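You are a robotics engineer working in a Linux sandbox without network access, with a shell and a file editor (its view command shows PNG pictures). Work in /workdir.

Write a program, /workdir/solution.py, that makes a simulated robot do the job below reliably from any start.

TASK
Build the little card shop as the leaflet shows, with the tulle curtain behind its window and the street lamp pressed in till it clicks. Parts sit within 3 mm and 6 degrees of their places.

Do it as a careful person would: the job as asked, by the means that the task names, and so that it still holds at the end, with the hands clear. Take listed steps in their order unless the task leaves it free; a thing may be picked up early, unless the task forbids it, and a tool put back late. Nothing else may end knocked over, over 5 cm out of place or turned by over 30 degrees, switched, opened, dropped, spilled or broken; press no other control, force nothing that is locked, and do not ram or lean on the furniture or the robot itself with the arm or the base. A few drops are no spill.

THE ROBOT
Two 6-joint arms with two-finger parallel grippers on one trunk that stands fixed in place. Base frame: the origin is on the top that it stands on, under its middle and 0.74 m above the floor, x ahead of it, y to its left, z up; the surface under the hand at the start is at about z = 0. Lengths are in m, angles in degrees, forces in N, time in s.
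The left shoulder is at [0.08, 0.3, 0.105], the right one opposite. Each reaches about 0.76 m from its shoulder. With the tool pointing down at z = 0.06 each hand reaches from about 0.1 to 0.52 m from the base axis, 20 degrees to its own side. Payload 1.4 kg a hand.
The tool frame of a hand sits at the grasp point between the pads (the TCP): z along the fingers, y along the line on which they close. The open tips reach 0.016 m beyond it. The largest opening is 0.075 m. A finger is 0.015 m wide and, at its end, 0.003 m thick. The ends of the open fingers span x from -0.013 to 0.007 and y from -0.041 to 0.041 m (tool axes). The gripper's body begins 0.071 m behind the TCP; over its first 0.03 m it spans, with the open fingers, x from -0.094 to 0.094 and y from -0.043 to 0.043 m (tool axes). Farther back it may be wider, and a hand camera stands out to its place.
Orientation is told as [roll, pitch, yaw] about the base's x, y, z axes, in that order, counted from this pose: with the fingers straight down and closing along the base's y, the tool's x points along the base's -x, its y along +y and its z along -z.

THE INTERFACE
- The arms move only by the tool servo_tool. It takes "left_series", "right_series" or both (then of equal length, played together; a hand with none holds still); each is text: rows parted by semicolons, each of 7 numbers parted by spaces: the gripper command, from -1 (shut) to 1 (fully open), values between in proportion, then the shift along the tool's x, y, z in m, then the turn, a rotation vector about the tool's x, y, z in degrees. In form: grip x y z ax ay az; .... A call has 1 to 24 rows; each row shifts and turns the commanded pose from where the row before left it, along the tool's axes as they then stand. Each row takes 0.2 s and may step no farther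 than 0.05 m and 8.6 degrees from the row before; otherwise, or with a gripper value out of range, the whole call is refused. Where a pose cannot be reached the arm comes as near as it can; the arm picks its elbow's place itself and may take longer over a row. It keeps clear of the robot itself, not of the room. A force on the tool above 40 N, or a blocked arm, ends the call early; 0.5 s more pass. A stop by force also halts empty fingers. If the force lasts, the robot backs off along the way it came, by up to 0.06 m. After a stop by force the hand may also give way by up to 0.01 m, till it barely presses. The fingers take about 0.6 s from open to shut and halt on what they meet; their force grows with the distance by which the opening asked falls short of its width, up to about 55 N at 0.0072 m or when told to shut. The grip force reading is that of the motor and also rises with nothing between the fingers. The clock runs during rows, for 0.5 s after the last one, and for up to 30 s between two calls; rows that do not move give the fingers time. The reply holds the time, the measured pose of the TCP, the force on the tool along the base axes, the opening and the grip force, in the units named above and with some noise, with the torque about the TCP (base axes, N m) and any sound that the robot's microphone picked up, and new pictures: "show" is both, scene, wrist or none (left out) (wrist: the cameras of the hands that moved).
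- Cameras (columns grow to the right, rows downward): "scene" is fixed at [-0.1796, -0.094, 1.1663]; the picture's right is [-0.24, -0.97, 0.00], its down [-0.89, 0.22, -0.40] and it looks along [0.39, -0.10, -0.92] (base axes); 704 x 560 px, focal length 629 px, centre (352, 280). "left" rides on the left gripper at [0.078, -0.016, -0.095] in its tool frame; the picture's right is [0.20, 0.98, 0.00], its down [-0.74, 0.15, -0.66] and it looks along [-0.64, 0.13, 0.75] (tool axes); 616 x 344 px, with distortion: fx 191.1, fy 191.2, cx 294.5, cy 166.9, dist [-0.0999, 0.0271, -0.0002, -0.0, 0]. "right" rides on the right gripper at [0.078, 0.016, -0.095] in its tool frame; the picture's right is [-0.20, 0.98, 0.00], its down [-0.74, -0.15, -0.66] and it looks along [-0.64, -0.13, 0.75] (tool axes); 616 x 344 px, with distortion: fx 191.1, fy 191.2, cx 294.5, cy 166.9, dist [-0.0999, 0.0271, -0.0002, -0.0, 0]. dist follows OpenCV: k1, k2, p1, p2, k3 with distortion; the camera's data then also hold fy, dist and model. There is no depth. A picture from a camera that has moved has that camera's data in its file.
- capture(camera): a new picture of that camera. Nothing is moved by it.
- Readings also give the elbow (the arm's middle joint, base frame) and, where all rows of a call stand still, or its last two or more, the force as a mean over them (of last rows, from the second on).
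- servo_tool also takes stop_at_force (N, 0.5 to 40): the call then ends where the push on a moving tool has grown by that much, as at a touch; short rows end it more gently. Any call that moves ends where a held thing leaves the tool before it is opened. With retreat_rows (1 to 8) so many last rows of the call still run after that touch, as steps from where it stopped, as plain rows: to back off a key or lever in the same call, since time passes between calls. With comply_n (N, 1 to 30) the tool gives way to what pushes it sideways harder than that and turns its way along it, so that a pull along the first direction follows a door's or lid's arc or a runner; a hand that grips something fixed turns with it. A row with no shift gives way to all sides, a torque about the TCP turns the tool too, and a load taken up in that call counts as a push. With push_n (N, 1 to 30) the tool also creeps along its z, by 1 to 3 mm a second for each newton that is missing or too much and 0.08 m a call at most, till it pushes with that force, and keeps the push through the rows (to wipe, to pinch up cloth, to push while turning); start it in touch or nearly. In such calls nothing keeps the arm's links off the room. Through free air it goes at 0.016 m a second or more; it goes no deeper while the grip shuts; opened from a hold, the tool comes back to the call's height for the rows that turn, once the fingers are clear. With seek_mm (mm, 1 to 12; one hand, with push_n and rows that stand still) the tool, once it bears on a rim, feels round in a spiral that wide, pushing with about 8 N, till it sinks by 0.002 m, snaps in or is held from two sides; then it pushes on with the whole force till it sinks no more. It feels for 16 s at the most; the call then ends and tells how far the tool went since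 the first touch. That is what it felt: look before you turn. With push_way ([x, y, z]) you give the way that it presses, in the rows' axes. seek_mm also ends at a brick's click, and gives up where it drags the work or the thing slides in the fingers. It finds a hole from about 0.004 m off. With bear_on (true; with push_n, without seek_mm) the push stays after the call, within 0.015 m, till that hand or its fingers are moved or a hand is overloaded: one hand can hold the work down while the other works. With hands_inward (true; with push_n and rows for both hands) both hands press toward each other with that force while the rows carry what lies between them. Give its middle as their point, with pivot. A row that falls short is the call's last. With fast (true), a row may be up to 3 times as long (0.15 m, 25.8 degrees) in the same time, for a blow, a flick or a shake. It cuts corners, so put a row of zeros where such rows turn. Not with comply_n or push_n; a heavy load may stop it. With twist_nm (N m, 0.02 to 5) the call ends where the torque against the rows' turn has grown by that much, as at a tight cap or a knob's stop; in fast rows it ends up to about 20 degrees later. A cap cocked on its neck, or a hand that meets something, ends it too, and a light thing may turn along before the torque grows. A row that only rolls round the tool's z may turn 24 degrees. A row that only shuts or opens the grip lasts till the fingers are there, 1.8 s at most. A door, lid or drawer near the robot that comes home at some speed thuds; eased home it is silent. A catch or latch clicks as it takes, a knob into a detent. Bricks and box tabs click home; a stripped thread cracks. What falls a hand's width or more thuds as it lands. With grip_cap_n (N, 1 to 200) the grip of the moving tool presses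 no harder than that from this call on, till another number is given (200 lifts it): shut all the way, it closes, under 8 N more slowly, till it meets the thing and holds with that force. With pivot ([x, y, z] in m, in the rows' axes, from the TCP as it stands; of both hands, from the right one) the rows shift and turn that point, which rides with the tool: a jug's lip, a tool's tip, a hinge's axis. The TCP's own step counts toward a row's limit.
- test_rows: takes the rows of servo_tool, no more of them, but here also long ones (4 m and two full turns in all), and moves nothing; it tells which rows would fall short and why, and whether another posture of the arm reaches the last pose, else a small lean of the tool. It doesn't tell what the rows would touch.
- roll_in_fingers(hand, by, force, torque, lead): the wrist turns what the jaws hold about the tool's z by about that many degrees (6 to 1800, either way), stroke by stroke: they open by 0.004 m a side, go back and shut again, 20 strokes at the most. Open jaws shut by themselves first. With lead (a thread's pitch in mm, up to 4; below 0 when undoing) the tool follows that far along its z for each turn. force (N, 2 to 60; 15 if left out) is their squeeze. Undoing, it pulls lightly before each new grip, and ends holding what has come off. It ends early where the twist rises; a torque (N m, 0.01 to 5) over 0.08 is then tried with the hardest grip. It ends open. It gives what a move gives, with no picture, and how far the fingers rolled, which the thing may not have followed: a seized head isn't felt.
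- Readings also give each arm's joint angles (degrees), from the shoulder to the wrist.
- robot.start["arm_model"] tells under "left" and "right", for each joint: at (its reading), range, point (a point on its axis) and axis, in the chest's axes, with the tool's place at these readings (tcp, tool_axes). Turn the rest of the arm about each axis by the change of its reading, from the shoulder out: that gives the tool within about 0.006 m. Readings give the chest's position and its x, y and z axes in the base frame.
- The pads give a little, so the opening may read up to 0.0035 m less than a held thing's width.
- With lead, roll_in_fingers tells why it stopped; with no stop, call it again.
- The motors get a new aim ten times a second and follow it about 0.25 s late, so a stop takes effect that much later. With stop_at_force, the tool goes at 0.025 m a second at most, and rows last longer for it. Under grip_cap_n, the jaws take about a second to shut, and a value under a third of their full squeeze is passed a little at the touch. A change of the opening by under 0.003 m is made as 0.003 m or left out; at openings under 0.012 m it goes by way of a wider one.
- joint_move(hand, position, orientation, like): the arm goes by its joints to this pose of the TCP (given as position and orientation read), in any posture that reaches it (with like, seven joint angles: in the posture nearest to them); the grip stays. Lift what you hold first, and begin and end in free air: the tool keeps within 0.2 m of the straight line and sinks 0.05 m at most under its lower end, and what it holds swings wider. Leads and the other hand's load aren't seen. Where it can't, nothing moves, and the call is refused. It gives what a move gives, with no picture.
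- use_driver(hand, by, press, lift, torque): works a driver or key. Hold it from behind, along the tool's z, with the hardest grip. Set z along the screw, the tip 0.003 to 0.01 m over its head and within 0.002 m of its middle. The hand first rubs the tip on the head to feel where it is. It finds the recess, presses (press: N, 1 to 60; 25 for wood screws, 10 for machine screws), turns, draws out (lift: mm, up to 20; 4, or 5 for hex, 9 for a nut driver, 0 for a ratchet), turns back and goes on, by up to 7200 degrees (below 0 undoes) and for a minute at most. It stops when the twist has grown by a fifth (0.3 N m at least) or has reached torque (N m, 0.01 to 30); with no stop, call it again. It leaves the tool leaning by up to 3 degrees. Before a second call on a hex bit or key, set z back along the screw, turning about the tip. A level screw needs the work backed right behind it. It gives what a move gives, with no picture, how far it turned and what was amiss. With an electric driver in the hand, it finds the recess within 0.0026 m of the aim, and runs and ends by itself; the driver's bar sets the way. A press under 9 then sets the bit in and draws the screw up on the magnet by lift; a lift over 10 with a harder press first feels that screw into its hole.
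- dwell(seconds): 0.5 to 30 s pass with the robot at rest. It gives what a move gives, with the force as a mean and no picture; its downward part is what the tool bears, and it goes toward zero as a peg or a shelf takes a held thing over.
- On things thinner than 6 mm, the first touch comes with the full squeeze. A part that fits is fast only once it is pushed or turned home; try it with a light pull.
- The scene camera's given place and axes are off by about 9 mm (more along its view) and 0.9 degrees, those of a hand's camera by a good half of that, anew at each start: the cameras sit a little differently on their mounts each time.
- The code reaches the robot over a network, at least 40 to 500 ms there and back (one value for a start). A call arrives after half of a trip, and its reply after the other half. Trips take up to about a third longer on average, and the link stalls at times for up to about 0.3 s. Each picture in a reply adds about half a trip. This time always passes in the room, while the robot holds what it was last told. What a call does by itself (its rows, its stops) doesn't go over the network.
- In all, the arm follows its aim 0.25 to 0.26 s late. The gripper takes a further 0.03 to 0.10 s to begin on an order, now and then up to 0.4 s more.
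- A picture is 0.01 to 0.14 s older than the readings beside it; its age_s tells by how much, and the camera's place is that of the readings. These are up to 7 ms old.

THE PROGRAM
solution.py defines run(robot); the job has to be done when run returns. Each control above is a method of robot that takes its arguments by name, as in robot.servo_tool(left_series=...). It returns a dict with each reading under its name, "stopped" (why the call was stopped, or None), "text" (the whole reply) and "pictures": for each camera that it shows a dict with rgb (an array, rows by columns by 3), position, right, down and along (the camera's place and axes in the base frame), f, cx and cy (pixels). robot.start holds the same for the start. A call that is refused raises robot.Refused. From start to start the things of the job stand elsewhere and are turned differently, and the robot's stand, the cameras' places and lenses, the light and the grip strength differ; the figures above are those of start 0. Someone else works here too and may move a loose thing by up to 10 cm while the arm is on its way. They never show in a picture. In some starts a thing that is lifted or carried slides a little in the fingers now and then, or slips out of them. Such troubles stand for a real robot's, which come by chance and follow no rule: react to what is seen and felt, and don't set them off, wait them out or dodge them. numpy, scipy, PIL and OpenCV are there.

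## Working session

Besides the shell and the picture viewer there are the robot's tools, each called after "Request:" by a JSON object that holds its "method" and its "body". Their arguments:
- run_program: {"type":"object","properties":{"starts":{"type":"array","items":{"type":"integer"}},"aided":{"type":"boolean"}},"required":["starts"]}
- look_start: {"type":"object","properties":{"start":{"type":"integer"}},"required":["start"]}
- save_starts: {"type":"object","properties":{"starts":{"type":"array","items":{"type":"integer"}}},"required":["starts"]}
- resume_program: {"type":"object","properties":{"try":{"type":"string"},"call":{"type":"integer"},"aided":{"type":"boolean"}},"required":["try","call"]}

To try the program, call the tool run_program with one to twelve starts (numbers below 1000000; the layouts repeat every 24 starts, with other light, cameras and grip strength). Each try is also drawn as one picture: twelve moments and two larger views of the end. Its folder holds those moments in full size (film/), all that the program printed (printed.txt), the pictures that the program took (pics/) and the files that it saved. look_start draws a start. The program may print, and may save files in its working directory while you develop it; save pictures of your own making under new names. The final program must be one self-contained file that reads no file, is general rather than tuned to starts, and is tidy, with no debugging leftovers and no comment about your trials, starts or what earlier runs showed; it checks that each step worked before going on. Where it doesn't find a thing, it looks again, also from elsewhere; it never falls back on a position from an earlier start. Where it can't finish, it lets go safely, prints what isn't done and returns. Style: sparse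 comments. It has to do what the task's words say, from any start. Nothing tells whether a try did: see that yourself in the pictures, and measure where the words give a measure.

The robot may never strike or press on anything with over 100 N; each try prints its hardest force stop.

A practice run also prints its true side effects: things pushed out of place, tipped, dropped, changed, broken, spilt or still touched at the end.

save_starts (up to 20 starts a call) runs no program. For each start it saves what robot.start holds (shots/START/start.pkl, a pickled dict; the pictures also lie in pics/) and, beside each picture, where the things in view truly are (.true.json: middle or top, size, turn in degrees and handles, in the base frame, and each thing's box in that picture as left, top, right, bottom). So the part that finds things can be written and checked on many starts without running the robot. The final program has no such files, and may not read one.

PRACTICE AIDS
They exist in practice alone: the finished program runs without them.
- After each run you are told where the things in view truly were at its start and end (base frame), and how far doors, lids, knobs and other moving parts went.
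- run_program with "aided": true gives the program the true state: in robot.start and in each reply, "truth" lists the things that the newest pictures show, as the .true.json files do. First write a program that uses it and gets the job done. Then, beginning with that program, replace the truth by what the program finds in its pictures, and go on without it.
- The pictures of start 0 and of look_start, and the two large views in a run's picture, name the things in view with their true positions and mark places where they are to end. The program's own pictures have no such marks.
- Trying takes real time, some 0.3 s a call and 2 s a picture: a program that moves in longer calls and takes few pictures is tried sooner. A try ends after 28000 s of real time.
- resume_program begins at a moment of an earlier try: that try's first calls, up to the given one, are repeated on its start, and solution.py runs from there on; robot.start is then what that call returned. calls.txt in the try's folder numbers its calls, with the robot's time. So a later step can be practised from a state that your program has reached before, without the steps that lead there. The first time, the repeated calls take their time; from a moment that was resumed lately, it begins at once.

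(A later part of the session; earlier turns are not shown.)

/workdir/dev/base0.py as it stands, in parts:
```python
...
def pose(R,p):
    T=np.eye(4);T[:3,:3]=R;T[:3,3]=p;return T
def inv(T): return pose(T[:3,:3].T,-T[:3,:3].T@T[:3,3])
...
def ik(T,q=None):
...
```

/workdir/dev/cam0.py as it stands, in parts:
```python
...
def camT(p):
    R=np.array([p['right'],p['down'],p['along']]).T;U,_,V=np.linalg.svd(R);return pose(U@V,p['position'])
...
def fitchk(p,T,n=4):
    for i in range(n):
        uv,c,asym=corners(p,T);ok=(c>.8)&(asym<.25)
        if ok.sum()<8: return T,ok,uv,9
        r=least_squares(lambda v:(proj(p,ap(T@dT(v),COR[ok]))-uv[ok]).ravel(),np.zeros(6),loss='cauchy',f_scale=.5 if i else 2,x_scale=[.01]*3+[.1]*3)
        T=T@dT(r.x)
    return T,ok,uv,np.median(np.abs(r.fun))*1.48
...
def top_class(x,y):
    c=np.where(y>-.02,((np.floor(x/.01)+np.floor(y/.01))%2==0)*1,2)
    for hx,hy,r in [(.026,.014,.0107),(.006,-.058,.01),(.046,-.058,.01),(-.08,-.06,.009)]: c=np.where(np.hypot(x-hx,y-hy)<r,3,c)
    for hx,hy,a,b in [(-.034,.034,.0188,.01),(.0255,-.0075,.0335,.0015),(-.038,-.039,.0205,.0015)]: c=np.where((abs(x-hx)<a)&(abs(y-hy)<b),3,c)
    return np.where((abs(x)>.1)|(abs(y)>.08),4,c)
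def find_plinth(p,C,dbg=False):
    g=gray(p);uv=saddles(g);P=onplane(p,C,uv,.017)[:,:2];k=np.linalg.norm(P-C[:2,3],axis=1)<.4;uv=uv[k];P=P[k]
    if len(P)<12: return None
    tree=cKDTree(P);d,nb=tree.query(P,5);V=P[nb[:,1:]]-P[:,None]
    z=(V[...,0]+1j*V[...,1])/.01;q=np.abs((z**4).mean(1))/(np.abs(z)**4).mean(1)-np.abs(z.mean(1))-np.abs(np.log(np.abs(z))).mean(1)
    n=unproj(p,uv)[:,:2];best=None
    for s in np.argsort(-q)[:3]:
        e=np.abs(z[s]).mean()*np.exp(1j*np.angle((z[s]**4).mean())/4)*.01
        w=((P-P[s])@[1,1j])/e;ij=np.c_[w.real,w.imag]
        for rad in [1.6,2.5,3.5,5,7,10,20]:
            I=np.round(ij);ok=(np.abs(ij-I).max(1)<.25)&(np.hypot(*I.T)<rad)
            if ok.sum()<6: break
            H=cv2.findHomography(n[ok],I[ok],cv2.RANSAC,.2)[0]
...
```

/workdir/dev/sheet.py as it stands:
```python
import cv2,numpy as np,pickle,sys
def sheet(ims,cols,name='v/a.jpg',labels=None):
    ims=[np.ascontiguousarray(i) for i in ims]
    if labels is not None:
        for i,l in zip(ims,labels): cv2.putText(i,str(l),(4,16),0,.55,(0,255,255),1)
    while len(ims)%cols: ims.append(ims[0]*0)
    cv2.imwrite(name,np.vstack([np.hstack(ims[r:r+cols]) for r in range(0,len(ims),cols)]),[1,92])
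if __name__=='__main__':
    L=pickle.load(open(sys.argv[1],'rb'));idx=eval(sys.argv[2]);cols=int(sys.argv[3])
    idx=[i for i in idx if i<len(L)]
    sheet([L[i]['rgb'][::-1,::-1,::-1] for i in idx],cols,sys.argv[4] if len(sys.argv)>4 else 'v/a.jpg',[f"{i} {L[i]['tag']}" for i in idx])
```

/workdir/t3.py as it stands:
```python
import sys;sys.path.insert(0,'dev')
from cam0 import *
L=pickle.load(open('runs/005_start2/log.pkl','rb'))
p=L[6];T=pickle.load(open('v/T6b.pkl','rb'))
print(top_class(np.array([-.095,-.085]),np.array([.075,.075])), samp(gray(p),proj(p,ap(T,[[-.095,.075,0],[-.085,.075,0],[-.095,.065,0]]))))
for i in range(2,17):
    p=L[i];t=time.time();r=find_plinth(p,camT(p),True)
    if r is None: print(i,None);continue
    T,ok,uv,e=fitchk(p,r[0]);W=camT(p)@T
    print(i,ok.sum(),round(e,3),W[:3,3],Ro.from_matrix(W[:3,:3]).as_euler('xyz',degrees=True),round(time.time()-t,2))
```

```bash
cd /workdir; sed -i 's/np.floor(y\/.01))%2==0)/np.floor(y\/.01))%2==1)/; s/np.abs(np.log(np.abs(z)))/np.abs(np.log(np.abs(z)+1e-6))/' dev/cam0.py; python3 t3.py; cat > t4.py <<'E'
import sys;sys.path.insert(0,'dev')
from cam0 import *
for run in ['006_start2','006_start7','006_start19']:
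    L=pickle.load(open(f'runs/{run}/log.pkl','rb'));out=[]
    for i,p in enumerate(L):
        r=find_plinth(p,camT(p));d={k:v for k,v in p.items() if k!='rgb'}
        if r is not None:
            T,ok,uv,e=fitchk(p,r[0]);d.update(Tp=T,ok=ok,uv=uv,e=e,marg=r[1])
        out.append(d)
    pickle.dump(out,open(f'v/{run}.pkl','wb'))
    print(run)
    for i,d in enumerate(out):
        if 'Tp' not in d: print(i,None);continue
        W=camT(d)@d['Tp']
        if i>=50 and i<66 or i%10==0: print(i,d['ok'].sum(),round(d['e'],2),round(d['marg']),(W[:3,3]*1000).round(1),Ro.from_matrix(W[:3,:3]).as_euler('xyz',degrees=True).round(2),d['q'])
E
python3 t4.py
```

```text
[1 0] [214.0542  67.1031  89.0966]
62 [[234.21, 3.0, -0.06, -0.03], [208.79, 3.0, -0.05, -0.02], [139.07, 2.0, -0.07, -0.01]]
2 54 0.073 [ 0.2566 -0.3432  0.0028] [  1.2988   1.9182 -98.199 ] 0.1
63 [[233.43, 3.0, -0.06, -0.01], [207.28, 3.0, -0.05, 0.0], [139.37, 2.0, -0.07, 0.01]]
3 54 0.07 [ 0.2566 -0.3432  0.0028] [  1.3127   1.9238 -98.1973] 0.1
157 [[427.28, 3.0, -0.02, -0.08], [349.49, 3.0, -0.01, -0.07], [345.69, 1.0, 0.04, -0.08]]
4 127 0.077 [ 0.2556 -0.3467  0.0055] [  1.1971   1.3549 -98.4849] 0.09
157 [[549.86, 3.0, -0.01, -0.07], [429.01, 3.0, 0.0, -0.08], [297.9, 1.0, 0.05, -0.07]]
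5 126 0.073 [ 0.2557 -0.3475  0.0065] [  1.2104   1.2471 -98.5041] 0.1
132 [[651.37, 3.0, -0.01, -0.08], [487.94, 3.0, -0.01, -0.1], [293.72, 1.0, -0.01, -0.08]]
6 110 0.103 [ 0.2558 -0.3482  0.0076] [  1.0404   1.2333 -98.4742] 0.1
139 [[581.85, 3.0, -0.02, -0.07], [418.25, 3.0, -0.02, -0.09], [291.63, 1.0, 0.04, -0.07]]
7 120 0.057 [ 0.2542 -0.3452  0.005 ] [  0.7929   1.5454 -98.235 ] 0.1
126 [[497.17, 3.0, -0.01, -0.08], [410.21, 3.0, -0.01, -0.06], [287.34, 2.0, 0.0, -0.06]]
8 106 0.042 [ 0.2521 -0.3435  0.0039] [  0.4435   1.8279 -98.2429] 0.11
98 [[436.32, 3.0, 0.0, -0.08], [368.07, 3.0, 0.0, -0.06], [260.74, 0.0, 0.01, -0.06]]
9 81 0.06 [ 0.2552 -0.3417  0.0046] [  0.6733   2.146  -98.065 ] 0.1
157 [[593.2, 3.0, -0.06, -0.01], [478.11, 3.0, -0.06, -0.03], [286.24, 1.0, -0.02, -0.01]]
10 126 0.047 [ 0.2574 -0.3487  0.0081] [  1.4584   0.9183 -98.6577] 0.1
114 [[455.61, 3.0, -0.05, -0.01], [423.0, 3.0, -0.05, -0.03], [276.98, 0.0, -0.06, -0.05]]
11 98 0.064 [ 0.26   -0.351   0.0096] [  2.0649   0.3839 -98.6535] 0.11
91 [[472.48, 3.0, -0.06, 0.02], [435.31, 3.0, -0.06, 0.0], [294.88, 2.0, -0.05, 0.0]]
12 82 0.054 [ 0.2627 -0.355   0.0115] [  2.7057  -0.1765 -98.4327] 0.1
75 [[258.7, 3.0, -0.06, -0.03], [223.03, 3.0, -0.05, -0.04], [154.67, 2.0, -0.08, 0.0]]
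13 64 0.081 [ 0.2548 -0.3444  0.003 ] [  1.1231   1.804  -98.0973] 0.1
86 [[261.85, 3.0, -0.06, -0.03], [225.6, 3.0, -0.04, -0.03], [169.16, 1.0, 0.04, -0.03]]
14 63 0.061 [ 0.2522 -0.344   0.0029] [  1.0785   1.8193 -98.3398] 0.1
126 [[384.08, 3.0, -0.04, -0.08], [330.95, 3.0, -0.03, -0.09], [253.46, 1.0, 0.0, -0.08]]
15 94 0.058 [ 0.2532 -0.3453  0.0039] [  1.2709   1.7868 -98.641 ] 0.1
64 [[225.26, 3.0, -0.03, -0.08], [210.4, 3.0, -0.02, -0.07], [160.96, 0.0, -0.04, -0.06]]
16 46 0.06 [ 0.2514 -0.3446  0.0025] [  0.795    1.9479 -98.302 ] 0.1
006_start2
0 119 0.09 168 [ 260.1 -411.7    5.6] [  1.31   1.25 -98.61] [-9.5  2.9 98.7 80.6 90.3 -9.2]
10 118 0.1 178 [ 260.  -410.8    5.6] [  1.18   1.36 -98.41] [-8.6  3.1 98.4 81.4 92.3 -8.1]
20 121 0.1 178 [ 260.7 -411.6    5.8] [  1.37   1.4  -98.62] [-9.6  2.4 99.2 80.5 90.8 -9.5]
30 123 0.1 170 [ 261.5 -411.8    6.1] [  1.44   1.28 -98.56] [-11.2   1.2 100.4  79.4  88.5 -11.6]
40 121 0.09 170 [ 260.9 -410.9    5.8] [  1.26   1.29 -98.33] [-10.2   1.5 100.   79.8  89.9 -10.2]
50 125 0.05 113 [ 265.4 -416.     9. ] [  1.8    0.99 -98.47] [-22.6  -0.7  97.2  78.   99.   14.4]
51 111 0.09 62 [ 269.5 -416.6   10.6] [  2.33   0.74 -98.22] [-32.1  -3.7  94.4  79.1  92.   44.1]
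52 78 0.08 152 [ 264.7 -409.9    8.8] [  1.58   1.1  -98.35] [-29.9   3.   96.5  83.6  70.9  39.1]
53 125 0.06 100 [ 268.1 -415.9    8.9] [  2.09   0.61 -98.17] [-33.3   3.5  92.   76.7  81.8  29.5]
54 115 0.07 105 [ 265.3 -410.     7.3] [  1.51   1.08 -97.98] [-13.5  -4.9 101.1  80.   78.2 -32.4]
55 113 0.05 77 [ 264.  -411.2    6.4] [  1.41   1.52 -98.13] [  3.4 -10.6 111.9  70.6 102.3 -39.1]
56 122 0.1 60 [ 263.9 -411.3    5.3] [  1.39   1.61 -98.37] [-4.6 -0.2 99.9 71.5 96.5 -6.3]
57 114 0.06 128 [ 268.4 -415.1   12.1] [  2.14   1.14 -97.97] [-24.9 -20.8 113.4  70.5  92.5  38.8]
58 125 0.05 128 [ 263.1 -412.5    7.2] [  1.44   1.41 -98.39] [-10.9   0.3  95.9  82.6 108.1  20.5]
59 116 0.08 62 [ 268.3 -414.5    9.7] [  2.41   1.2  -98.38] [-21.9  -8.2  99.7  82.9 102.7  70.2]
60 123 0.06 124 [ 264.4 -415.     8.1] [  1.66   0.97 -98.22] [-17.2  -1.4 102.2  73.7 102.4  -1.6]
61 123 0.05 138 [ 262.6 -413.2    7.4] [  1.71   0.97 -98.79] [-27.8  11.   90.7  82.   89.   33.8]
62 63 0.05 17 [ 259.3 -407.3    1.5] [  0.76   2.3  -98.36] [ 24.5  -1.  104.1  76.9 111.3 -48.8]
63 47 0.06 12 [ 264.6 -407.1    9.3] [  1.19   1.76 -98.02] [ 11.3 -39.2 127.5  77.6  89.5 -82.1]
64 71 0.06 10 [ 263.1 -406.2    2.8] [  0.94   2.1  -98.16] [ 12.6   0.   90.5  82.1 105.4 -17.2]
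65 120 0.06 122 [ 266.9 -412.8    9.1] [  1.55   1.11 -98.31] [ -6.3 -19.7 104.7  83.   95.8 -43.8]
70 96 0.06 160 [ 260.6 -411.9    8.6] [  1.47   0.9  -98.64] [-26.3   1.6 103.6  82.4  74.   -4.8]
80 104 0.09 57 [ 267.  -421.1   13.1] [  2.54  -0.19 -98.22] [-49.7  -7.7 107.7  72.7  79.9  37.9]
90 113 0.07 42 [ 263.3 -411.3    4.5] [  1.53   1.54 -98.39] [ -4.3   4.9  95.3  74.2  95.2 -17.4]
006_start7
0 122 0.06 109 [ 275.9 -405.4    8.6] [ -2.57   0.24 -95.24] [-20.1  10.9  89.9  81.2  90.3 -19.8]
10 121 0.08 119 [ 275.4 -405.6    8.7] [ -2.64   0.07 -95.06] [-18.9  11.3  89.4  82.7  92.3 -18.6]
20 120 0.07 111 [ 276.  -405.3    8.4] [ -2.58   0.28 -95.31] [-20.1  11.   89.8  81.8  90.9 -19.7]
30 119 0.07 112 [ 277.1 -404.7    8.4] [ -2.53   0.46 -95.31] [-21.4   9.3  91.5  79.9  88.9 -22. ]
40 119 0.07 111 [ 276.3 -404.5    8.2] [ -2.71   0.29 -95.07] [-20.6   9.8  90.8  81.1  89.9 -20.9]
50 86 0.04 32 [ 283.3 -407.9    8.7] [ -1.65   1.09 -95.37] [-31.2   8.6  86.3  77.6  97.8   5.6]
51 57 0.08 39 [ 284.2 -405.5    9.5] [ -1.36   1.78 -95.3 ] [-39.9   7.7  82.3  79.6  90.7  36.5]
52 66 0.06 23 [ 284.3 -401.    11.1] [ -2.25   2.12 -95.12] [-40.   15.6  77.1  80.   81.2  23.3]
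53 117 0.07 85 [ 275.6 -399.1    9. ] [ -3.22   0.84 -94.83] [-24.5   4.5  91.6  82.6  77.6 -43.5]
54 119 0.05 127 [ 278.8 -405.9    6.2] [ -1.66   0.25 -95.06] [-10.5  -5.8 107.6  67.4 100.  -52.8]
55 108 0.08 49 [ 279.  -403.8    8.4] [ -1.93   0.82 -95.35] [-15.2   6.3  92.9  70.8  95.1 -17. ]
56 90 0.05 38 [ 283.  -407.4    7.4] [ -1.37   2.14 -95.24] [-36.2 -10.3 105.7  67.5  89.3  27.9]
57 103 0.04 80 [ 281.3 -410.6    8.5] [ -1.29   0.38 -94.93] [-21.4   7.9  87.4  80.7 107.2   9.8]
58 73 0.06 47 [ 280.  -410.5    7.8] [ -0.95   1.1  -95.32] [-31.9   1.   91.3  79.9 101.7  59.9]
59 114 0.05 63 [ 284.1 -407.4    8.3] [ -1.65   0.77 -95.  ] [-26.7   7.3  92.5  72.6 101.3 -10.9]
60 100 0.05 47 [ 274.5 -408.2    6.3] [ -0.64  -0.24 -94.91] [ 10.3  -2.2 104.9  71.6 110.3 -64.2]
61 90 0.06 51 [ 271.2 -405.4    1.4] [ -2.26   0.73 -95.38] [ -16.2  -32.5  124.5   75.5   83.4 -109. ]
62 92 0.04 54 [ 276.1 -405.2    7.4] [ -1.51   0.22 -95.15] [ -0.5   2.5  87.3  79.5 102.9 -30.7]
63 116 0.05 145 [ 278.1 -404.7    5.1] [ -2.07   0.84 -95.37] [-21.7 -12.3  99.1  79.9  92.4 -58.7]
64 114 0.04 83 [ 279.3 -398.9    9. ] [ -2.66   1.15 -95.28] [-22.9   1.3  97.5  69.2  82.7 -54.1]
65 39 0.04 7 [ 270.3 -399.8    9.1] [ -2.79   0.23 -95.12] [ -5.4   4.3  82.1  83.3  86.1 -47.2]
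70 109 0.07 78 [ 278.7 -409.1    5.8] [ -1.52   0.84 -95.38] [ -6.9 -15.3 110.8  67.1 102.3 -19.4]
80 59 0.04 19 [ 283.8 -401.9   10.5] [ -1.77   1.94 -95.27] [-38.   14.1  72.9  83.3  85.4  21.4]
90 110 0.07 45 [ 278.5 -402.4    8.7] [ -2.24   0.6  -95.18] [-14.8   9.8  88.5  74.6  93.7 -27.6]
006_start19
0 119 0.08 104 [ 254.3 -384.8   16.5] [ -2.63   1.   -97.41] [-18.8   5.8  95.3  80.7  90.4 -18.6]
10 123 0.08 113 [ 254.2 -385.    16.2] [ -2.71   0.95 -97.24] [-17.2   5.8  95.7  81.5  92.7 -16.5]
20 119 0.08 110 [ 254.2 -385.    16.2] [ -2.64   1.05 -97.48] [-18.2   5.9  95.9  80.8  91.2 -18. ]
30 121 0.08 105 [ 254.5 -384.5   16. ] [ -2.6    1.21 -97.43] [-19.7   3.9  97.7  79.   88.8 -20.5]
40 122 0.08 108 [ 254.3 -384.4   16.3] [ -2.77   1.07 -97.24] [-18.8   4.6  96.8  80.4  90.1 -19. ]
50 82 0.04 20 [ 260.9 -383.9   16.6] [ -1.87   1.53 -97.34] [-30.6   3.3  92.4  77.   98.1   6.6]
51 55 0.07 28 [ 263.6 -381.9   18.1] [ -1.67   2.03 -97.29] [-39.7   2.2  88.7  78.7  90.5  36.8]
52 63 0.04 15 [ 263.5 -380.2   19.8] [ -1.79   2.07 -97.09] [-40.1  10.1  85.   77.7  81.2  23. ]
53 120 0.07 77 [ 253.6 -380.9   16. ] [ -2.89   1.37 -97.05] [-23.2  -1.   97.4  81.8  77.5 -42.1]
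54 121 0.05 133 [ 254.2 -386.9   12.2] [ -2.2    1.   -96.94] [ -8.  -10.7 112.   68.  100.2 -50.4]
55 101 0.08 30 [ 255.  -384.6   15.1] [ -2.35   1.37 -97.28] [-13.3   1.7  98.4  70.2  95.3 -15.2]
56 87 0.05 43 [ 261.8 -383.6   14.5] [ -1.66   2.16 -97.09] [-35.8 -15.9 110.2  68.5  89.4  28.4]
57 97 0.04 60 [ 258.4 -385.9   15.3] [ -1.96   1.08 -97.01] [-19.7   2.6  93.6  79.8 107.6  11.7]
58 72 0.07 53 [ 260.6 -385.8   15.5] [ -1.63   1.62 -97.3 ] [-31.2  -4.   96.   80.1 101.6  60.7]
59 110 0.05 68 [ 260.  -384.8   15.8] [ -2.01   1.3  -97.02] [-25.6   2.   98.8  72.1 101.3  -9.8]
60 84 0.05 36 [ 260.9 -382.9   19.6] [ -2.3    1.55 -97.64] [-34.3  16.7  83.5  83.8  89.3  27.5]
61 77 0.05 43 [ 250.2 -386.5   13. ] [ -2.31   0.77 -96.9 ] [  2.9  -0.5  90.7  80.2 103.6 -26.5]
62 119 0.06 146 [ 253.5 -383.7   11.5] [ -2.29   1.35 -97.18] [-19.6 -17.  102.4  81.2  92.9 -56.5]
63 105 0.04 71 [ 255.4 -381.6   15.1] [ -2.6    1.65 -97.17] [-21.7  -4.  101.8  69.1  83.  -52.9]
64 41 0.03 18 [ 247.6 -383.7   14.2] [ -3.18   0.91 -96.91] [ -3.1  -0.9  88.1  82.2  86.3 -44.6]
65 84 0.05 45 [ 261.7 -384.5   18.7] [ -2.1    1.52 -97.62] [-37.3  11.7  87.9  83.6  92.1  28.9]
70 110 0.07 86 [ 253.3 -388.5   10.3] [ -2.2    1.11 -97.15] [ -2.8 -19.2 113.6  69.  104.  -15.2]
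80 57 0.04 15 [ 262.4 -380.3   18.6] [ -2.03   1.92 -97.29] [-37.6   8.   81.   81.4  85.8  21.6]
90 101 0.07 56 [ 254.2 -384.4   15.8] [ -2.47   1.17 -97.23] [-12.4   5.4  94.3  73.7  94.1 -25.4]
```

```bash
cd /workdir; cat > t5.py <<'E'
import sys;sys.path.insert(0,'dev')
from cam0 import *
np.set_printoptions(precision=2)
D={r:pickle.load(open(f'v/{r}.pkl','rb')) for r in ['006_start2','006_start7','006_start19']}
Ms=[inv(d['T'])@camT(d) for r in D for d in D[r]]
M=pose(Ro.from_matrix([m[:3,:3] for m in Ms]).mean().as_matrix(),np.mean([m[:3,3] for m in Ms],0));print(M.round(5).tolist())
print(np.std([m[:3,3] for m in Ms],0)*1000)
for r in D:
    for d in D[r]:
        d['qp']=ik(camT(d)@inv(M),d['q'])[0];d['qc']=ik(d['cmd'],d['q'])[0]
pickle.dump((D,M),open('v/D.pkl','wb'))
for r in list(D)[:2]:
    L=D[r];print(r)
    q0=L[0]['qc']
    for d in L[:50]:
        print(d['qc']-q0,d['qp']-q0,d['qc']-d['qp'],d['r']['right_ft_force'])
E
python3 t5.py
```

```text
[[-0.20277, -0.73895, -0.64252, 0.07671], [0.97923, -0.15286, -0.13323, 0.0164], [0.00023, -0.65619, 0.7546, -0.09386], [0.0, 0.0, 0.0, 1.0]]
[0.2  0.19 0.17]
006_start2
[0. 0. 0. 0. 0. 0.] [ 0.37  0.57 -0.57  0.2   0.06  0.73] [-0.37 -0.57  0.57 -0.2  -0.06 -0.73] [1.4, 0.4, 1.8]
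[ 0.15  0.15 -0.15  0.15  0.23  0.23] [ 0.37  0.57 -0.57  0.2   0.06  0.73] [-0.22 -0.42  0.42 -0.05  0.16 -0.51] [3.0, -0.3, 0.8]
[ 0.3   0.3  -0.3   0.3   0.45  0.45] [ 0.37  0.57 -0.57  0.2   0.06  0.73] [-0.07 -0.27  0.27  0.1   0.39 -0.28] [1.8, 0.9, 0.8]
[ 0.45  0.45 -0.45  0.45  0.67  0.67] [ 0.45  0.66 -0.6   0.43  0.44  0.79] [ 0.   -0.21  0.15  0.02  0.23 -0.11] [-0.2, 0.0, -0.3]
[ 0.6  0.6 -0.6  0.6  0.9  0.9] [ 0.45  0.66 -0.6   0.43  0.44  0.79] [ 0.15 -0.06  0.    0.17  0.46  0.11] [-0.5, 0.6, -0.4]
[ 0.75  0.75 -0.75  0.75  1.12  1.12] [ 0.61  0.67 -0.6   0.62  0.79  0.85] [ 0.14  0.08 -0.15  0.13  0.33  0.28] [-0.2, 0.2, -1.1]
[ 0.9   0.9  -0.9   0.9   1.35  1.35] [ 0.79  0.63 -0.56  0.61  1.13  0.99] [ 0.11  0.27 -0.34  0.29  0.22  0.36] [-0.7, -0.4, -0.1]
[ 1.05  1.05 -1.05  1.05  1.57  1.57] [ 1.02  0.74 -0.59  0.61  1.42  1.7 ] [ 0.03  0.31 -0.46  0.44  0.16 -0.13] [-3.4, -0.3, -2.2]
[ 1.2  1.2 -1.2  1.2  1.8  1.8] [ 1.02  0.74 -0.59  0.61  1.42  1.7 ] [ 0.18  0.46 -0.61  0.59  0.38  0.1 ] [-0.9, -0.1, -0.2]
[ 1.35  1.35 -1.35  1.35  2.02  2.03] [ 1.03  0.9  -0.89  0.81  1.7   1.66] [ 0.32  0.45 -0.46  0.54  0.33  0.37] [-1.5, 0.2, -1.2]
[ 1.5   1.5  -1.5   1.5   2.25  2.25] [ 1.24  0.9  -0.82  0.91  1.98  1.82] [ 0.26  0.6  -0.68  0.59  0.27  0.43] [-0.5, 0.1, -1.7]
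[ 1.35  1.35 -1.35  1.35  2.02  2.02] [ 1.24  0.9  -0.82  0.91  1.99  1.82] [ 0.11  0.45 -0.53  0.44  0.04  0.21] [-2.0, 0.0, -0.7]
[ 1.2  1.2 -1.2  1.2  1.8  1.8] [ 1.24  0.89 -0.82  0.86  1.93  1.84] [-0.04  0.31 -0.38  0.34 -0.13 -0.04] [-0.8, -0.2, 0.5]
[ 1.05  1.05 -1.05  1.05  1.57  1.57] [ 1.24  0.89 -0.82  0.86  1.93  1.84] [-0.19  0.16 -0.23  0.19 -0.36 -0.27] [-0.6, -0.8, -1.3]
[ 0.9   0.9  -0.9   0.9   1.35  1.35] [ 1.04  0.9  -0.84  0.9   1.62  1.72] [-0.14  0.   -0.06  0.   -0.27 -0.37] [-0.9, 0.4, 0.2]
[ 0.75  0.75 -0.75  0.75  1.12  1.12] [ 0.93  0.85 -0.84  0.79  1.29  1.2 ] [-0.18 -0.1   0.09 -0.04 -0.16 -0.07] [0.2, 0.2, 0.0]
[ 0.6  0.6 -0.6  0.6  0.9  0.9] [ 0.93  0.85 -0.84  0.79  1.29  1.2 ] [-0.33 -0.25  0.24 -0.19 -0.39 -0.3 ] [1.0, 0.0, 0.7]
[ 0.45  0.45 -0.45  0.45  0.67  0.67] [ 0.63  0.88 -0.9   0.73  0.89  0.96] [-0.18 -0.43  0.45 -0.28 -0.22 -0.28] [2.8, 0.1, 2.1]
[ 0.3   0.3  -0.3   0.3   0.45  0.45] [ 0.63  0.88 -0.9   0.74  0.89  0.96] [-0.33 -0.58  0.6  -0.44 -0.44 -0.51] [1.3, 0.4, 1.0]
[ 0.15  0.15 -0.15  0.15  0.22  0.23] [ 0.39  0.71 -0.6   0.54  0.56  0.45] [-0.24 -0.56  0.45 -0.39 -0.34 -0.22] [3.5, -0.5, 1.7]
[-0.  0. -0.  0. -0. -0.] [ 0.29  0.15 -0.08  0.12  0.51  0.43] [-0.29 -0.15  0.08 -0.12 -0.51 -0.43] [2.0, -0.2, 0.2]
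[-0.15 -0.15  0.15 -0.15 -0.23 -0.22] [ 0.05  0.16 -0.02  0.07  0.17  0.24] [-0.2  -0.31  0.17 -0.22 -0.4  -0.47] [0.7, 0.5, 1.5]
[-0.3  -0.3   0.3  -0.3  -0.45 -0.45] [ 0.05  0.16 -0.02  0.07  0.17  0.24] [-0.35 -0.46  0.32 -0.37 -0.62 -0.69] [1.2, 0.8, 0.4]
[-0.45 -0.45  0.45 -0.45 -0.68 -0.67] [-0.15 -0.1   0.22 -0.18 -0.32 -0.4 ] [-0.3  -0.35  0.23 -0.27 -0.36 -0.28] [2.9, 1.0, 0.7]
[-0.6 -0.6  0.6 -0.6 -0.9 -0.9] [-0.15 -0.1   0.22 -0.18 -0.32 -0.4 ] [-0.45 -0.5   0.38 -0.42 -0.58 -0.5 ] [2.0, 0.0, 1.0]
[-0.75 -0.75  0.75 -0.75 -1.13 -1.12] [-0.62 -0.41  0.65 -0.52 -0.82 -0.75] [-0.13 -0.34  0.1  -0.23 -0.31 -0.37] [-0.6, 0.3, 0.4]
[-0.9  -0.9   0.9  -0.9  -1.35 -1.35] [-0.62 -0.41  0.65 -0.52 -0.82 -0.75] [-0.28 -0.49  0.25 -0.38 -0.53 -0.6 ] [0.3, 0.4, 0.0]
[-1.05 -1.05  1.05 -1.05 -1.58 -1.57] [-0.9  -0.58  0.64 -0.72 -1.3  -1.43] [-0.15 -0.47  0.41 -0.33 -0.27 -0.15] [0.7, 0.6, 0.7]
[-1.2 -1.2  1.2 -1.2 -1.8 -1.8] [-0.9  -0.58  0.64 -0.72 -1.3  -1.43] [-0.3  -0.62  0.56 -0.48 -0.5  -0.37] [1.3, 1.2, 1.5]
[-1.35 -1.35  1.35 -1.35 -2.03 -2.03] [-1.34 -1.05  1.08 -1.02 -1.79 -1.76] [-0.01 -0.3   0.27 -0.33 -0.24 -0.26] [1.5, 0.5, 0.2]
[-1.5  -1.5   1.5  -1.5  -2.25 -2.25] [-1.34 -1.05  1.08 -1.02 -1.79 -1.76] [-0.16 -0.45  0.42 -0.48 -0.46 -0.49] [2.5, -0.4, 1.0]
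[-1.35 -1.35  1.35 -1.35 -2.03 -2.03] [-1.34 -1.05  1.08 -1.02 -1.79 -1.76] [-0.01 -0.3   0.27 -0.33 -0.24 -0.26] [2.6, -0.6, 0.5]
[-1.2 -1.2  1.2 -1.2 -1.8 -1.8] [-1.34 -1.05  1.08 -1.02 -1.79 -1.76] [ 0.14 -0.15  0.12 -0.18 -0.01 -0.04] [1.9, 0.1, 0.5]
[-1.05 -1.05  1.05 -1.05 -1.58 -1.58] [-1.06 -0.99  1.09 -1.02 -1.42 -1.46] [ 0.01 -0.06 -0.04 -0.03 -0.16 -0.11] [1.1, -0.5, 0.2]
[-0.9  -0.9   0.9  -0.9  -1.35 -1.35] [-1.06 -0.99  1.09 -1.02 -1.42 -1.46] [ 0.16  0.09 -0.19  0.12  0.07  0.11] [0.1, -0.9, 0.6]
[-0.75 -0.75  0.75 -0.75 -1.13 -1.13] [-0.81 -1.02  1.13 -0.94 -1.19 -1.25] [ 0.06  0.27 -0.38  0.19  0.07  0.12] [0.4, -0.5, 1.1]
[-0.6 -0.6  0.6 -0.6 -0.9 -0.9] [-0.8  -1.03  1.13 -0.94 -1.19 -1.24] [ 0.2   0.43 -0.53  0.34  0.29  0.34] [-0.1, -0.4, -0.4]
[-0.45 -0.45  0.45 -0.45 -0.68 -0.68] [-0.5  -0.88  0.94 -0.78 -0.76 -0.96] [ 0.05  0.43 -0.49  0.33  0.08  0.28] [-1.5, -0.5, -1.1]
[-0.3  -0.3   0.3  -0.3  -0.45 -0.45] [-0.5  -0.88  0.94 -0.78 -0.76 -0.96] [ 0.2   0.58 -0.64  0.48  0.31  0.51] [-1.3, -0.4, -1.0]
[-0.15 -0.15  0.15 -0.15 -0.23 -0.22] [-0.33 -0.79  0.78 -0.67 -0.42 -0.33] [ 0.18  0.64 -0.63  0.52  0.2   0.1 ] [-2.2, 0.4, -0.8]
[ 0.  0. -0.  0. -0.  0.] [-0.33 -0.79  0.78 -0.67 -0.42 -0.33] [ 0.33  0.79 -0.78  0.67  0.42  0.33] [-2.4, 0.1, -1.9]
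[ 0.15  0.15 -0.15  0.15  0.22  0.22] [ 0.11 -0.19  0.48 -0.36  0.04  0.02] [ 0.04  0.34 -0.63  0.51  0.19  0.2 ] [-1.6, -0.1, -1.8]
[ 0.3   0.3  -0.3   0.3   0.45  0.45] [ 0.11 -0.19  0.48 -0.36  0.04  0.02] [ 0.19  0.49 -0.78  0.66  0.41  0.43] [-1.4, 0.0, -1.1]
[ 0.45  0.45 -0.45  0.45  0.67  0.67] [0.37 0.02 0.11 0.03 0.56 0.65] [ 0.08  0.43 -0.56  0.42  0.11  0.03] [-1.8, -0.2, -2.4]
[ 0.6  0.6 -0.6  0.6  0.9  0.9] [0.37 0.02 0.11 0.03 0.56 0.65] [ 0.23  0.58 -0.71  0.57  0.34  0.25] [-2.0, -0.3, -0.3]
[ 0.75  0.75 -0.75  0.75  1.12  1.13] [ 0.66  0.13 -0.07  0.2   0.87  0.91] [ 0.09  0.62 -0.68  0.55  0.25  0.22] [-1.9, 1.2, -1.4]
[ 0.9   0.9  -0.9   0.9   1.35  1.35] [ 0.9   0.31 -0.25  0.34  1.19  1.12] [ 0.    0.59 -0.65  0.56  0.16  0.23] [-2.5, 0.1, -2.3]
[ 1.05  1.05 -1.05  1.05  1.57  1.58] [ 0.9   0.31 -0.25  0.34  1.19  1.12] [ 0.15  0.74 -0.8   0.71  0.38  0.45] [-1.1, 0.2, -0.9]
[ 1.2  1.2 -1.2  1.2  1.8  1.8] [ 0.97  0.62 -0.58  0.76  1.47  1.7 ] [ 0.23  0.58 -0.62  0.44  0.33  0.1 ] [-2.7, 0.5, -2.0]
[  4.27  -3.01  -2.27 -11.73  10.45   1.74] [  4.06  -2.62  -1.69 -11.5   10.02   1.67] [ 0.21 -0.39 -0.58 -0.23  0.43  0.06] [-1.6, -0.3, -2.1]
006_start7
[0. 0. 0. 0. 0. 0.] [ 0.08  0.7  -0.59 -0.05 -0.47  0.32] [-0.08 -0.7   0.59  0.05  0.47 -0.32] [3.0, -0.1, 0.0]
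[ 0.15  0.15 -0.15  0.15  0.22  0.22] [ 0.08  0.7  -0.59 -0.05 -0.47  0.32] [ 0.07 -0.55  0.44  0.2   0.69 -0.09] [1.6, -0.3, 0.9]
[ 0.3   0.3  -0.3   0.3   0.45  0.45] [ 0.22  0.63 -0.49  0.18  0.16  0.45] [ 0.08 -0.33  0.19  0.12  0.29 -0.  ] [0.9, 0.0, 0.5]
[ 0.45  0.45 -0.45  0.45  0.67  0.67] [ 0.21  0.72 -0.57  0.46  0.17  0.43] [ 0.24 -0.27  0.12 -0.01  0.5   0.25] [0.4, -0.6, 0.2]
[ 0.6  0.6 -0.6  0.6  0.9  0.9] [ 0.25  0.71 -0.58  0.51  0.28  0.44] [ 0.35 -0.11 -0.02  0.09  0.62  0.46] [-1.4, -0.4, -0.9]
[ 0.75  0.75 -0.75  0.75  1.12  1.12] [ 0.6   0.71 -0.58  0.51  0.86  0.73] [ 0.15  0.04 -0.17  0.24  0.27  0.39] [-0.5, -0.1, -0.4]
[ 0.9   0.9  -0.9   0.9   1.35  1.35] [ 0.6   0.71 -0.58  0.51  0.85  0.73] [ 0.3   0.19 -0.32  0.39  0.5   0.62] [0.2, 0.6, 0.1]
[ 1.05  1.05 -1.05  1.05  1.57  1.58] [ 0.75  0.87 -0.85  1.04  1.02  1.17] [ 0.3   0.18 -0.2   0.01  0.56  0.4 ] [0.2, -0.8, 0.5]
[ 1.2  1.2 -1.2  1.2  1.8  1.8] [ 0.75  0.87 -0.85  1.04  1.01  1.17] [ 0.45  0.33 -0.35  0.16  0.79  0.63] [-1.0, -0.3, -1.1]
[ 1.35  1.35 -1.35  1.35  2.02  2.02] [ 1.19  1.07 -0.95  1.3   1.56  1.47] [ 0.16  0.28 -0.4   0.05  0.46  0.55] [-1.5, 0.0, -0.6]
[ 1.5   1.5  -1.5   1.5   2.25  2.25] [ 1.18  1.04 -1.01  1.49  1.57  1.47] [ 0.32  0.46 -0.49  0.01  0.68  0.78] [-2.0, -0.1, -1.6]
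[ 1.35  1.35 -1.35  1.35  2.02  2.02] [ 1.18  1.03 -1.01  1.49  1.57  1.47] [ 0.17  0.32 -0.34 -0.14  0.45  0.55] [-2.6, 1.2, -1.7]
[ 1.2  1.2 -1.2  1.2  1.8  1.8] [ 1.18  1.03 -1.01  1.49  1.57  1.47] [ 0.02  0.17 -0.19 -0.29  0.23  0.33] [-2.2, 0.6, -1.9]
[ 1.05  1.05 -1.05  1.05  1.58  1.57] [ 1.14  1.   -0.92  1.05  1.5   1.47] [-0.09  0.05 -0.13 -0.    0.07  0.11] [0.9, -0.1, 0.4]
[ 0.9   0.9  -0.9   0.9   1.35  1.35] [ 1.14  1.   -0.92  1.05  1.5   1.47] [-0.24 -0.1   0.02 -0.15 -0.15 -0.12] [-0.9, 0.4, 1.0]
[ 0.75  0.75 -0.75  0.75  1.12  1.12] [ 0.84  0.98 -0.88  0.81  1.23  1.26] [-0.09 -0.23  0.13 -0.06 -0.1  -0.13] [0.3, 0.1, 0.8]
[ 0.6  0.6 -0.6  0.6  0.9  0.9] [ 0.84  0.98 -0.88  0.81  1.23  1.26] [-0.24 -0.38  0.28 -0.21 -0.33 -0.36] [2.2, -0.6, 0.5]
[ 0.45  0.45 -0.45  0.45  0.67  0.68] [ 0.74  0.97 -0.84  0.64  1.04  1.25] [-0.29 -0.52  0.39 -0.19 -0.37 -0.57] [1.6, -0.1, 1.7]
[ 0.3   0.3  -0.3   0.3   0.45  0.45] [ 0.56  0.87 -0.73  0.58  0.9   0.68] [-0.26 -0.57  0.43 -0.28 -0.45 -0.23] [1.3, -0.1, -0.1]
[ 0.15  0.15 -0.15  0.15  0.22  0.23] [ 0.47  0.82 -0.66  0.56  0.77  0.69] [-0.32 -0.67  0.51 -0.41 -0.54 -0.47] [1.0, 0.4, 1.4]
[-0.  0. -0. -0. -0.  0.] [ 0.04  0.78 -0.6   0.55  0.17  0.42] [-0.04 -0.78  0.6  -0.55 -0.17 -0.42] [2.1, 0.0, 0.3]
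[-0.15 -0.15  0.15 -0.15 -0.23 -0.23] [0.01 0.14 0.02 0.03 0.07 0.02] [-0.16 -0.29  0.13 -0.18 -0.29 -0.24] [2.1, -1.4, 1.0]
[-0.3  -0.3   0.3  -0.3  -0.45 -0.45] [-0.03  0.24 -0.11 -0.14  0.06 -0.02] [-0.27 -0.54  0.41 -0.16 -0.51 -0.43] [2.6, -0.2, 0.8]
[-0.45 -0.45  0.45 -0.45 -0.68 -0.67] [-0.03  0.24 -0.11 -0.14  0.06 -0.02] [-0.42 -0.69  0.56 -0.31 -0.74 -0.65] [1.6, -0.2, 1.3]
[-0.6 -0.6  0.6 -0.6 -0.9 -0.9] [-0.57 -0.02  0.35 -0.42 -0.73 -0.7 ] [-0.03 -0.58  0.25 -0.18 -0.17 -0.2 ] [4.0, -0.6, 1.2]
[-0.75 -0.75  0.75 -0.75 -1.13 -1.12] [-0.57 -0.02  0.35 -0.42 -0.72 -0.69] [-0.18 -0.73  0.4  -0.33 -0.41 -0.44] [0.7, -1.4, 0.8]
[-0.9  -0.9   0.9  -0.9  -1.35 -1.35] [-0.57 -0.02  0.35 -0.42 -0.72 -0.69] [-0.33 -0.88  0.55 -0.48 -0.63 -0.66] [1.7, -0.4, 0.8]
[-1.05 -1.05  1.05 -1.05 -1.58 -1.57] [-0.71 -0.36  0.61 -0.85 -1.03 -1.05] [-0.34 -0.69  0.44 -0.2  -0.54 -0.53] [0.2, 0.1, 0.6]
[-1.2 -1.2  1.2 -1.2 -1.8 -1.8] [-1.1  -0.41  0.71 -0.9  -1.58 -1.78] [-0.1  -0.79  0.49 -0.3  -0.22 -0.02] [1.3, 0.0, 0.1]
[-1.35 -1.35  1.35 -1.35 -2.03 -2.02] [-1.11 -0.48  0.79 -0.91 -1.61 -1.81] [-0.24 -0.87  0.56 -0.44 -0.41 -0.22] [3.0, -0.3, 1.6]
[-1.5  -1.5   1.5  -1.5  -2.25 -2.25] [-1.22 -0.81  1.04 -1.31 -1.8  -1.89] [-0.28 -0.69  0.46 -0.19 -0.45 -0.36] [2.2, -0.1, 0.5]
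[-1.35 -1.35  1.35 -1.35 -2.03 -2.03] [-1.22 -0.81  1.04 -1.31 -1.8  -1.89] [-0.13 -0.54  0.31 -0.04 -0.23 -0.14] [1.8, 0.3, 0.5]
[-1.2 -1.2  1.2 -1.2 -1.8 -1.8] [-1.13 -0.79  1.01 -1.13 -1.73 -1.85] [-0.07 -0.41  0.19 -0.07 -0.07  0.05] [0.2, 0.0, 0.1]
[-1.05 -1.05  1.05 -1.05 -1.58 -1.58] [-1.13 -0.79  1.01 -1.13 -1.73 -1.85] [ 0.08 -0.26  0.04  0.08  0.16  0.28] [0.8, 0.6, 0.0]
[-0.9  -0.9   0.9  -0.9  -1.35 -1.35] [-1.1  -0.83  1.12 -1.08 -1.52 -1.62] [ 0.2  -0.07 -0.22  0.18  0.17  0.27] [-0.6, 0.7, -1.0]
[-0.75 -0.75  0.75 -0.75 -1.13 -1.13] [-1.   -0.85  1.14 -1.1  -1.47 -1.64] [ 0.25  0.1  -0.39  0.35  0.35  0.51] [-1.0, 0.6, -1.7]
[-0.6 -0.6  0.6 -0.6 -0.9 -0.9] [-0.95 -0.64  0.55 -0.35 -1.24 -1.31] [ 0.35  0.04  0.05 -0.25  0.34  0.41] [-1.4, 0.1, -0.5]
[-0.45 -0.45  0.45 -0.45 -0.68 -0.68] [-0.82 -0.67  0.59 -0.4  -1.09 -1.32] [ 0.37  0.22 -0.14 -0.05  0.41  0.64] [-0.7, -0.5, -0.3]
[-0.3  -0.3   0.3  -0.3  -0.45 -0.45] [-0.59 -0.66  0.58 -0.39 -1.09 -1.12] [ 0.29  0.36 -0.28  0.09  0.64  0.67] [-1.4, -0.1, -0.3]
[-0.15 -0.15  0.15 -0.15 -0.23 -0.23] [-0.41 -0.43  0.48 -0.15 -0.82 -0.72] [ 0.26  0.28 -0.33 -0.    0.59  0.5 ] [-1.6, 0.2, -1.4]
[-0. -0. -0.  0. -0.  0.] [-0.41 -0.43  0.48 -0.15 -0.83 -0.72] [ 0.41  0.43 -0.48  0.15  0.83  0.72] [-1.8, 0.8, -0.5]
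[ 0.15  0.15 -0.15  0.15  0.22  0.22] [ 0.01 -0.11  0.22  0.07 -0.16 -0.06] [ 0.14  0.26 -0.37  0.08  0.39  0.29] [-1.2, 0.0, -1.0]
[ 0.3   0.3  -0.3   0.3   0.45  0.45] [ 0.04 -0.11  0.21  0.11 -0.18 -0.03] [ 0.26  0.41 -0.51  0.19  0.63  0.48] [-2.2, 0.4, -0.5]
[ 0.45  0.45 -0.45  0.45  0.67  0.67] [ 0.42  0.36 -0.24  0.45  0.42  0.2 ] [ 0.03  0.09 -0.21  0.    0.26  0.48] [-2.9, -0.7, -0.9]
[ 0.6  0.6 -0.6  0.6  0.9  0.9] [ 0.43  0.32 -0.16  0.38  0.47  0.57] [ 0.17  0.28 -0.44  0.22  0.43  0.33] [-1.0, 0.6, -0.6]
[ 0.75  0.75 -0.75  0.75  1.12  1.13] [ 0.43  0.32 -0.16  0.38  0.47  0.57] [ 0.32  0.43 -0.59  0.37  0.65  0.56] [-1.4, -0.4, -1.8]
[ 0.9   0.9  -0.9   0.9   1.35  1.35] [ 0.87  0.65 -0.64  0.92  1.06  0.81] [ 0.03  0.25 -0.26 -0.02  0.29  0.54] [-2.1, -0.3, -0.4]
[ 1.05  1.05 -1.05  1.05  1.57  1.58] [ 0.86  0.62 -0.52  0.82  1.09  1.17] [ 0.19  0.43 -0.53  0.23  0.48  0.4 ] [-0.4, 0.3, -1.1]
[ 1.2  1.2 -1.2  1.2  1.8  1.8] [ 0.86  0.62 -0.52  0.82  1.09  1.17] [ 0.34  0.58 -0.68  0.38  0.71  0.63] [-1.0, -0.3, -0.7]
[  3.94  -4.35  -0.2  -14.05   7.19   1.67] [  3.71  -3.65  -0.63 -13.47   6.67   1.4 ] [ 0.23 -0.7   0.43 -0.58  0.52  0.27] [2.7, -1.6, 1.0]
```

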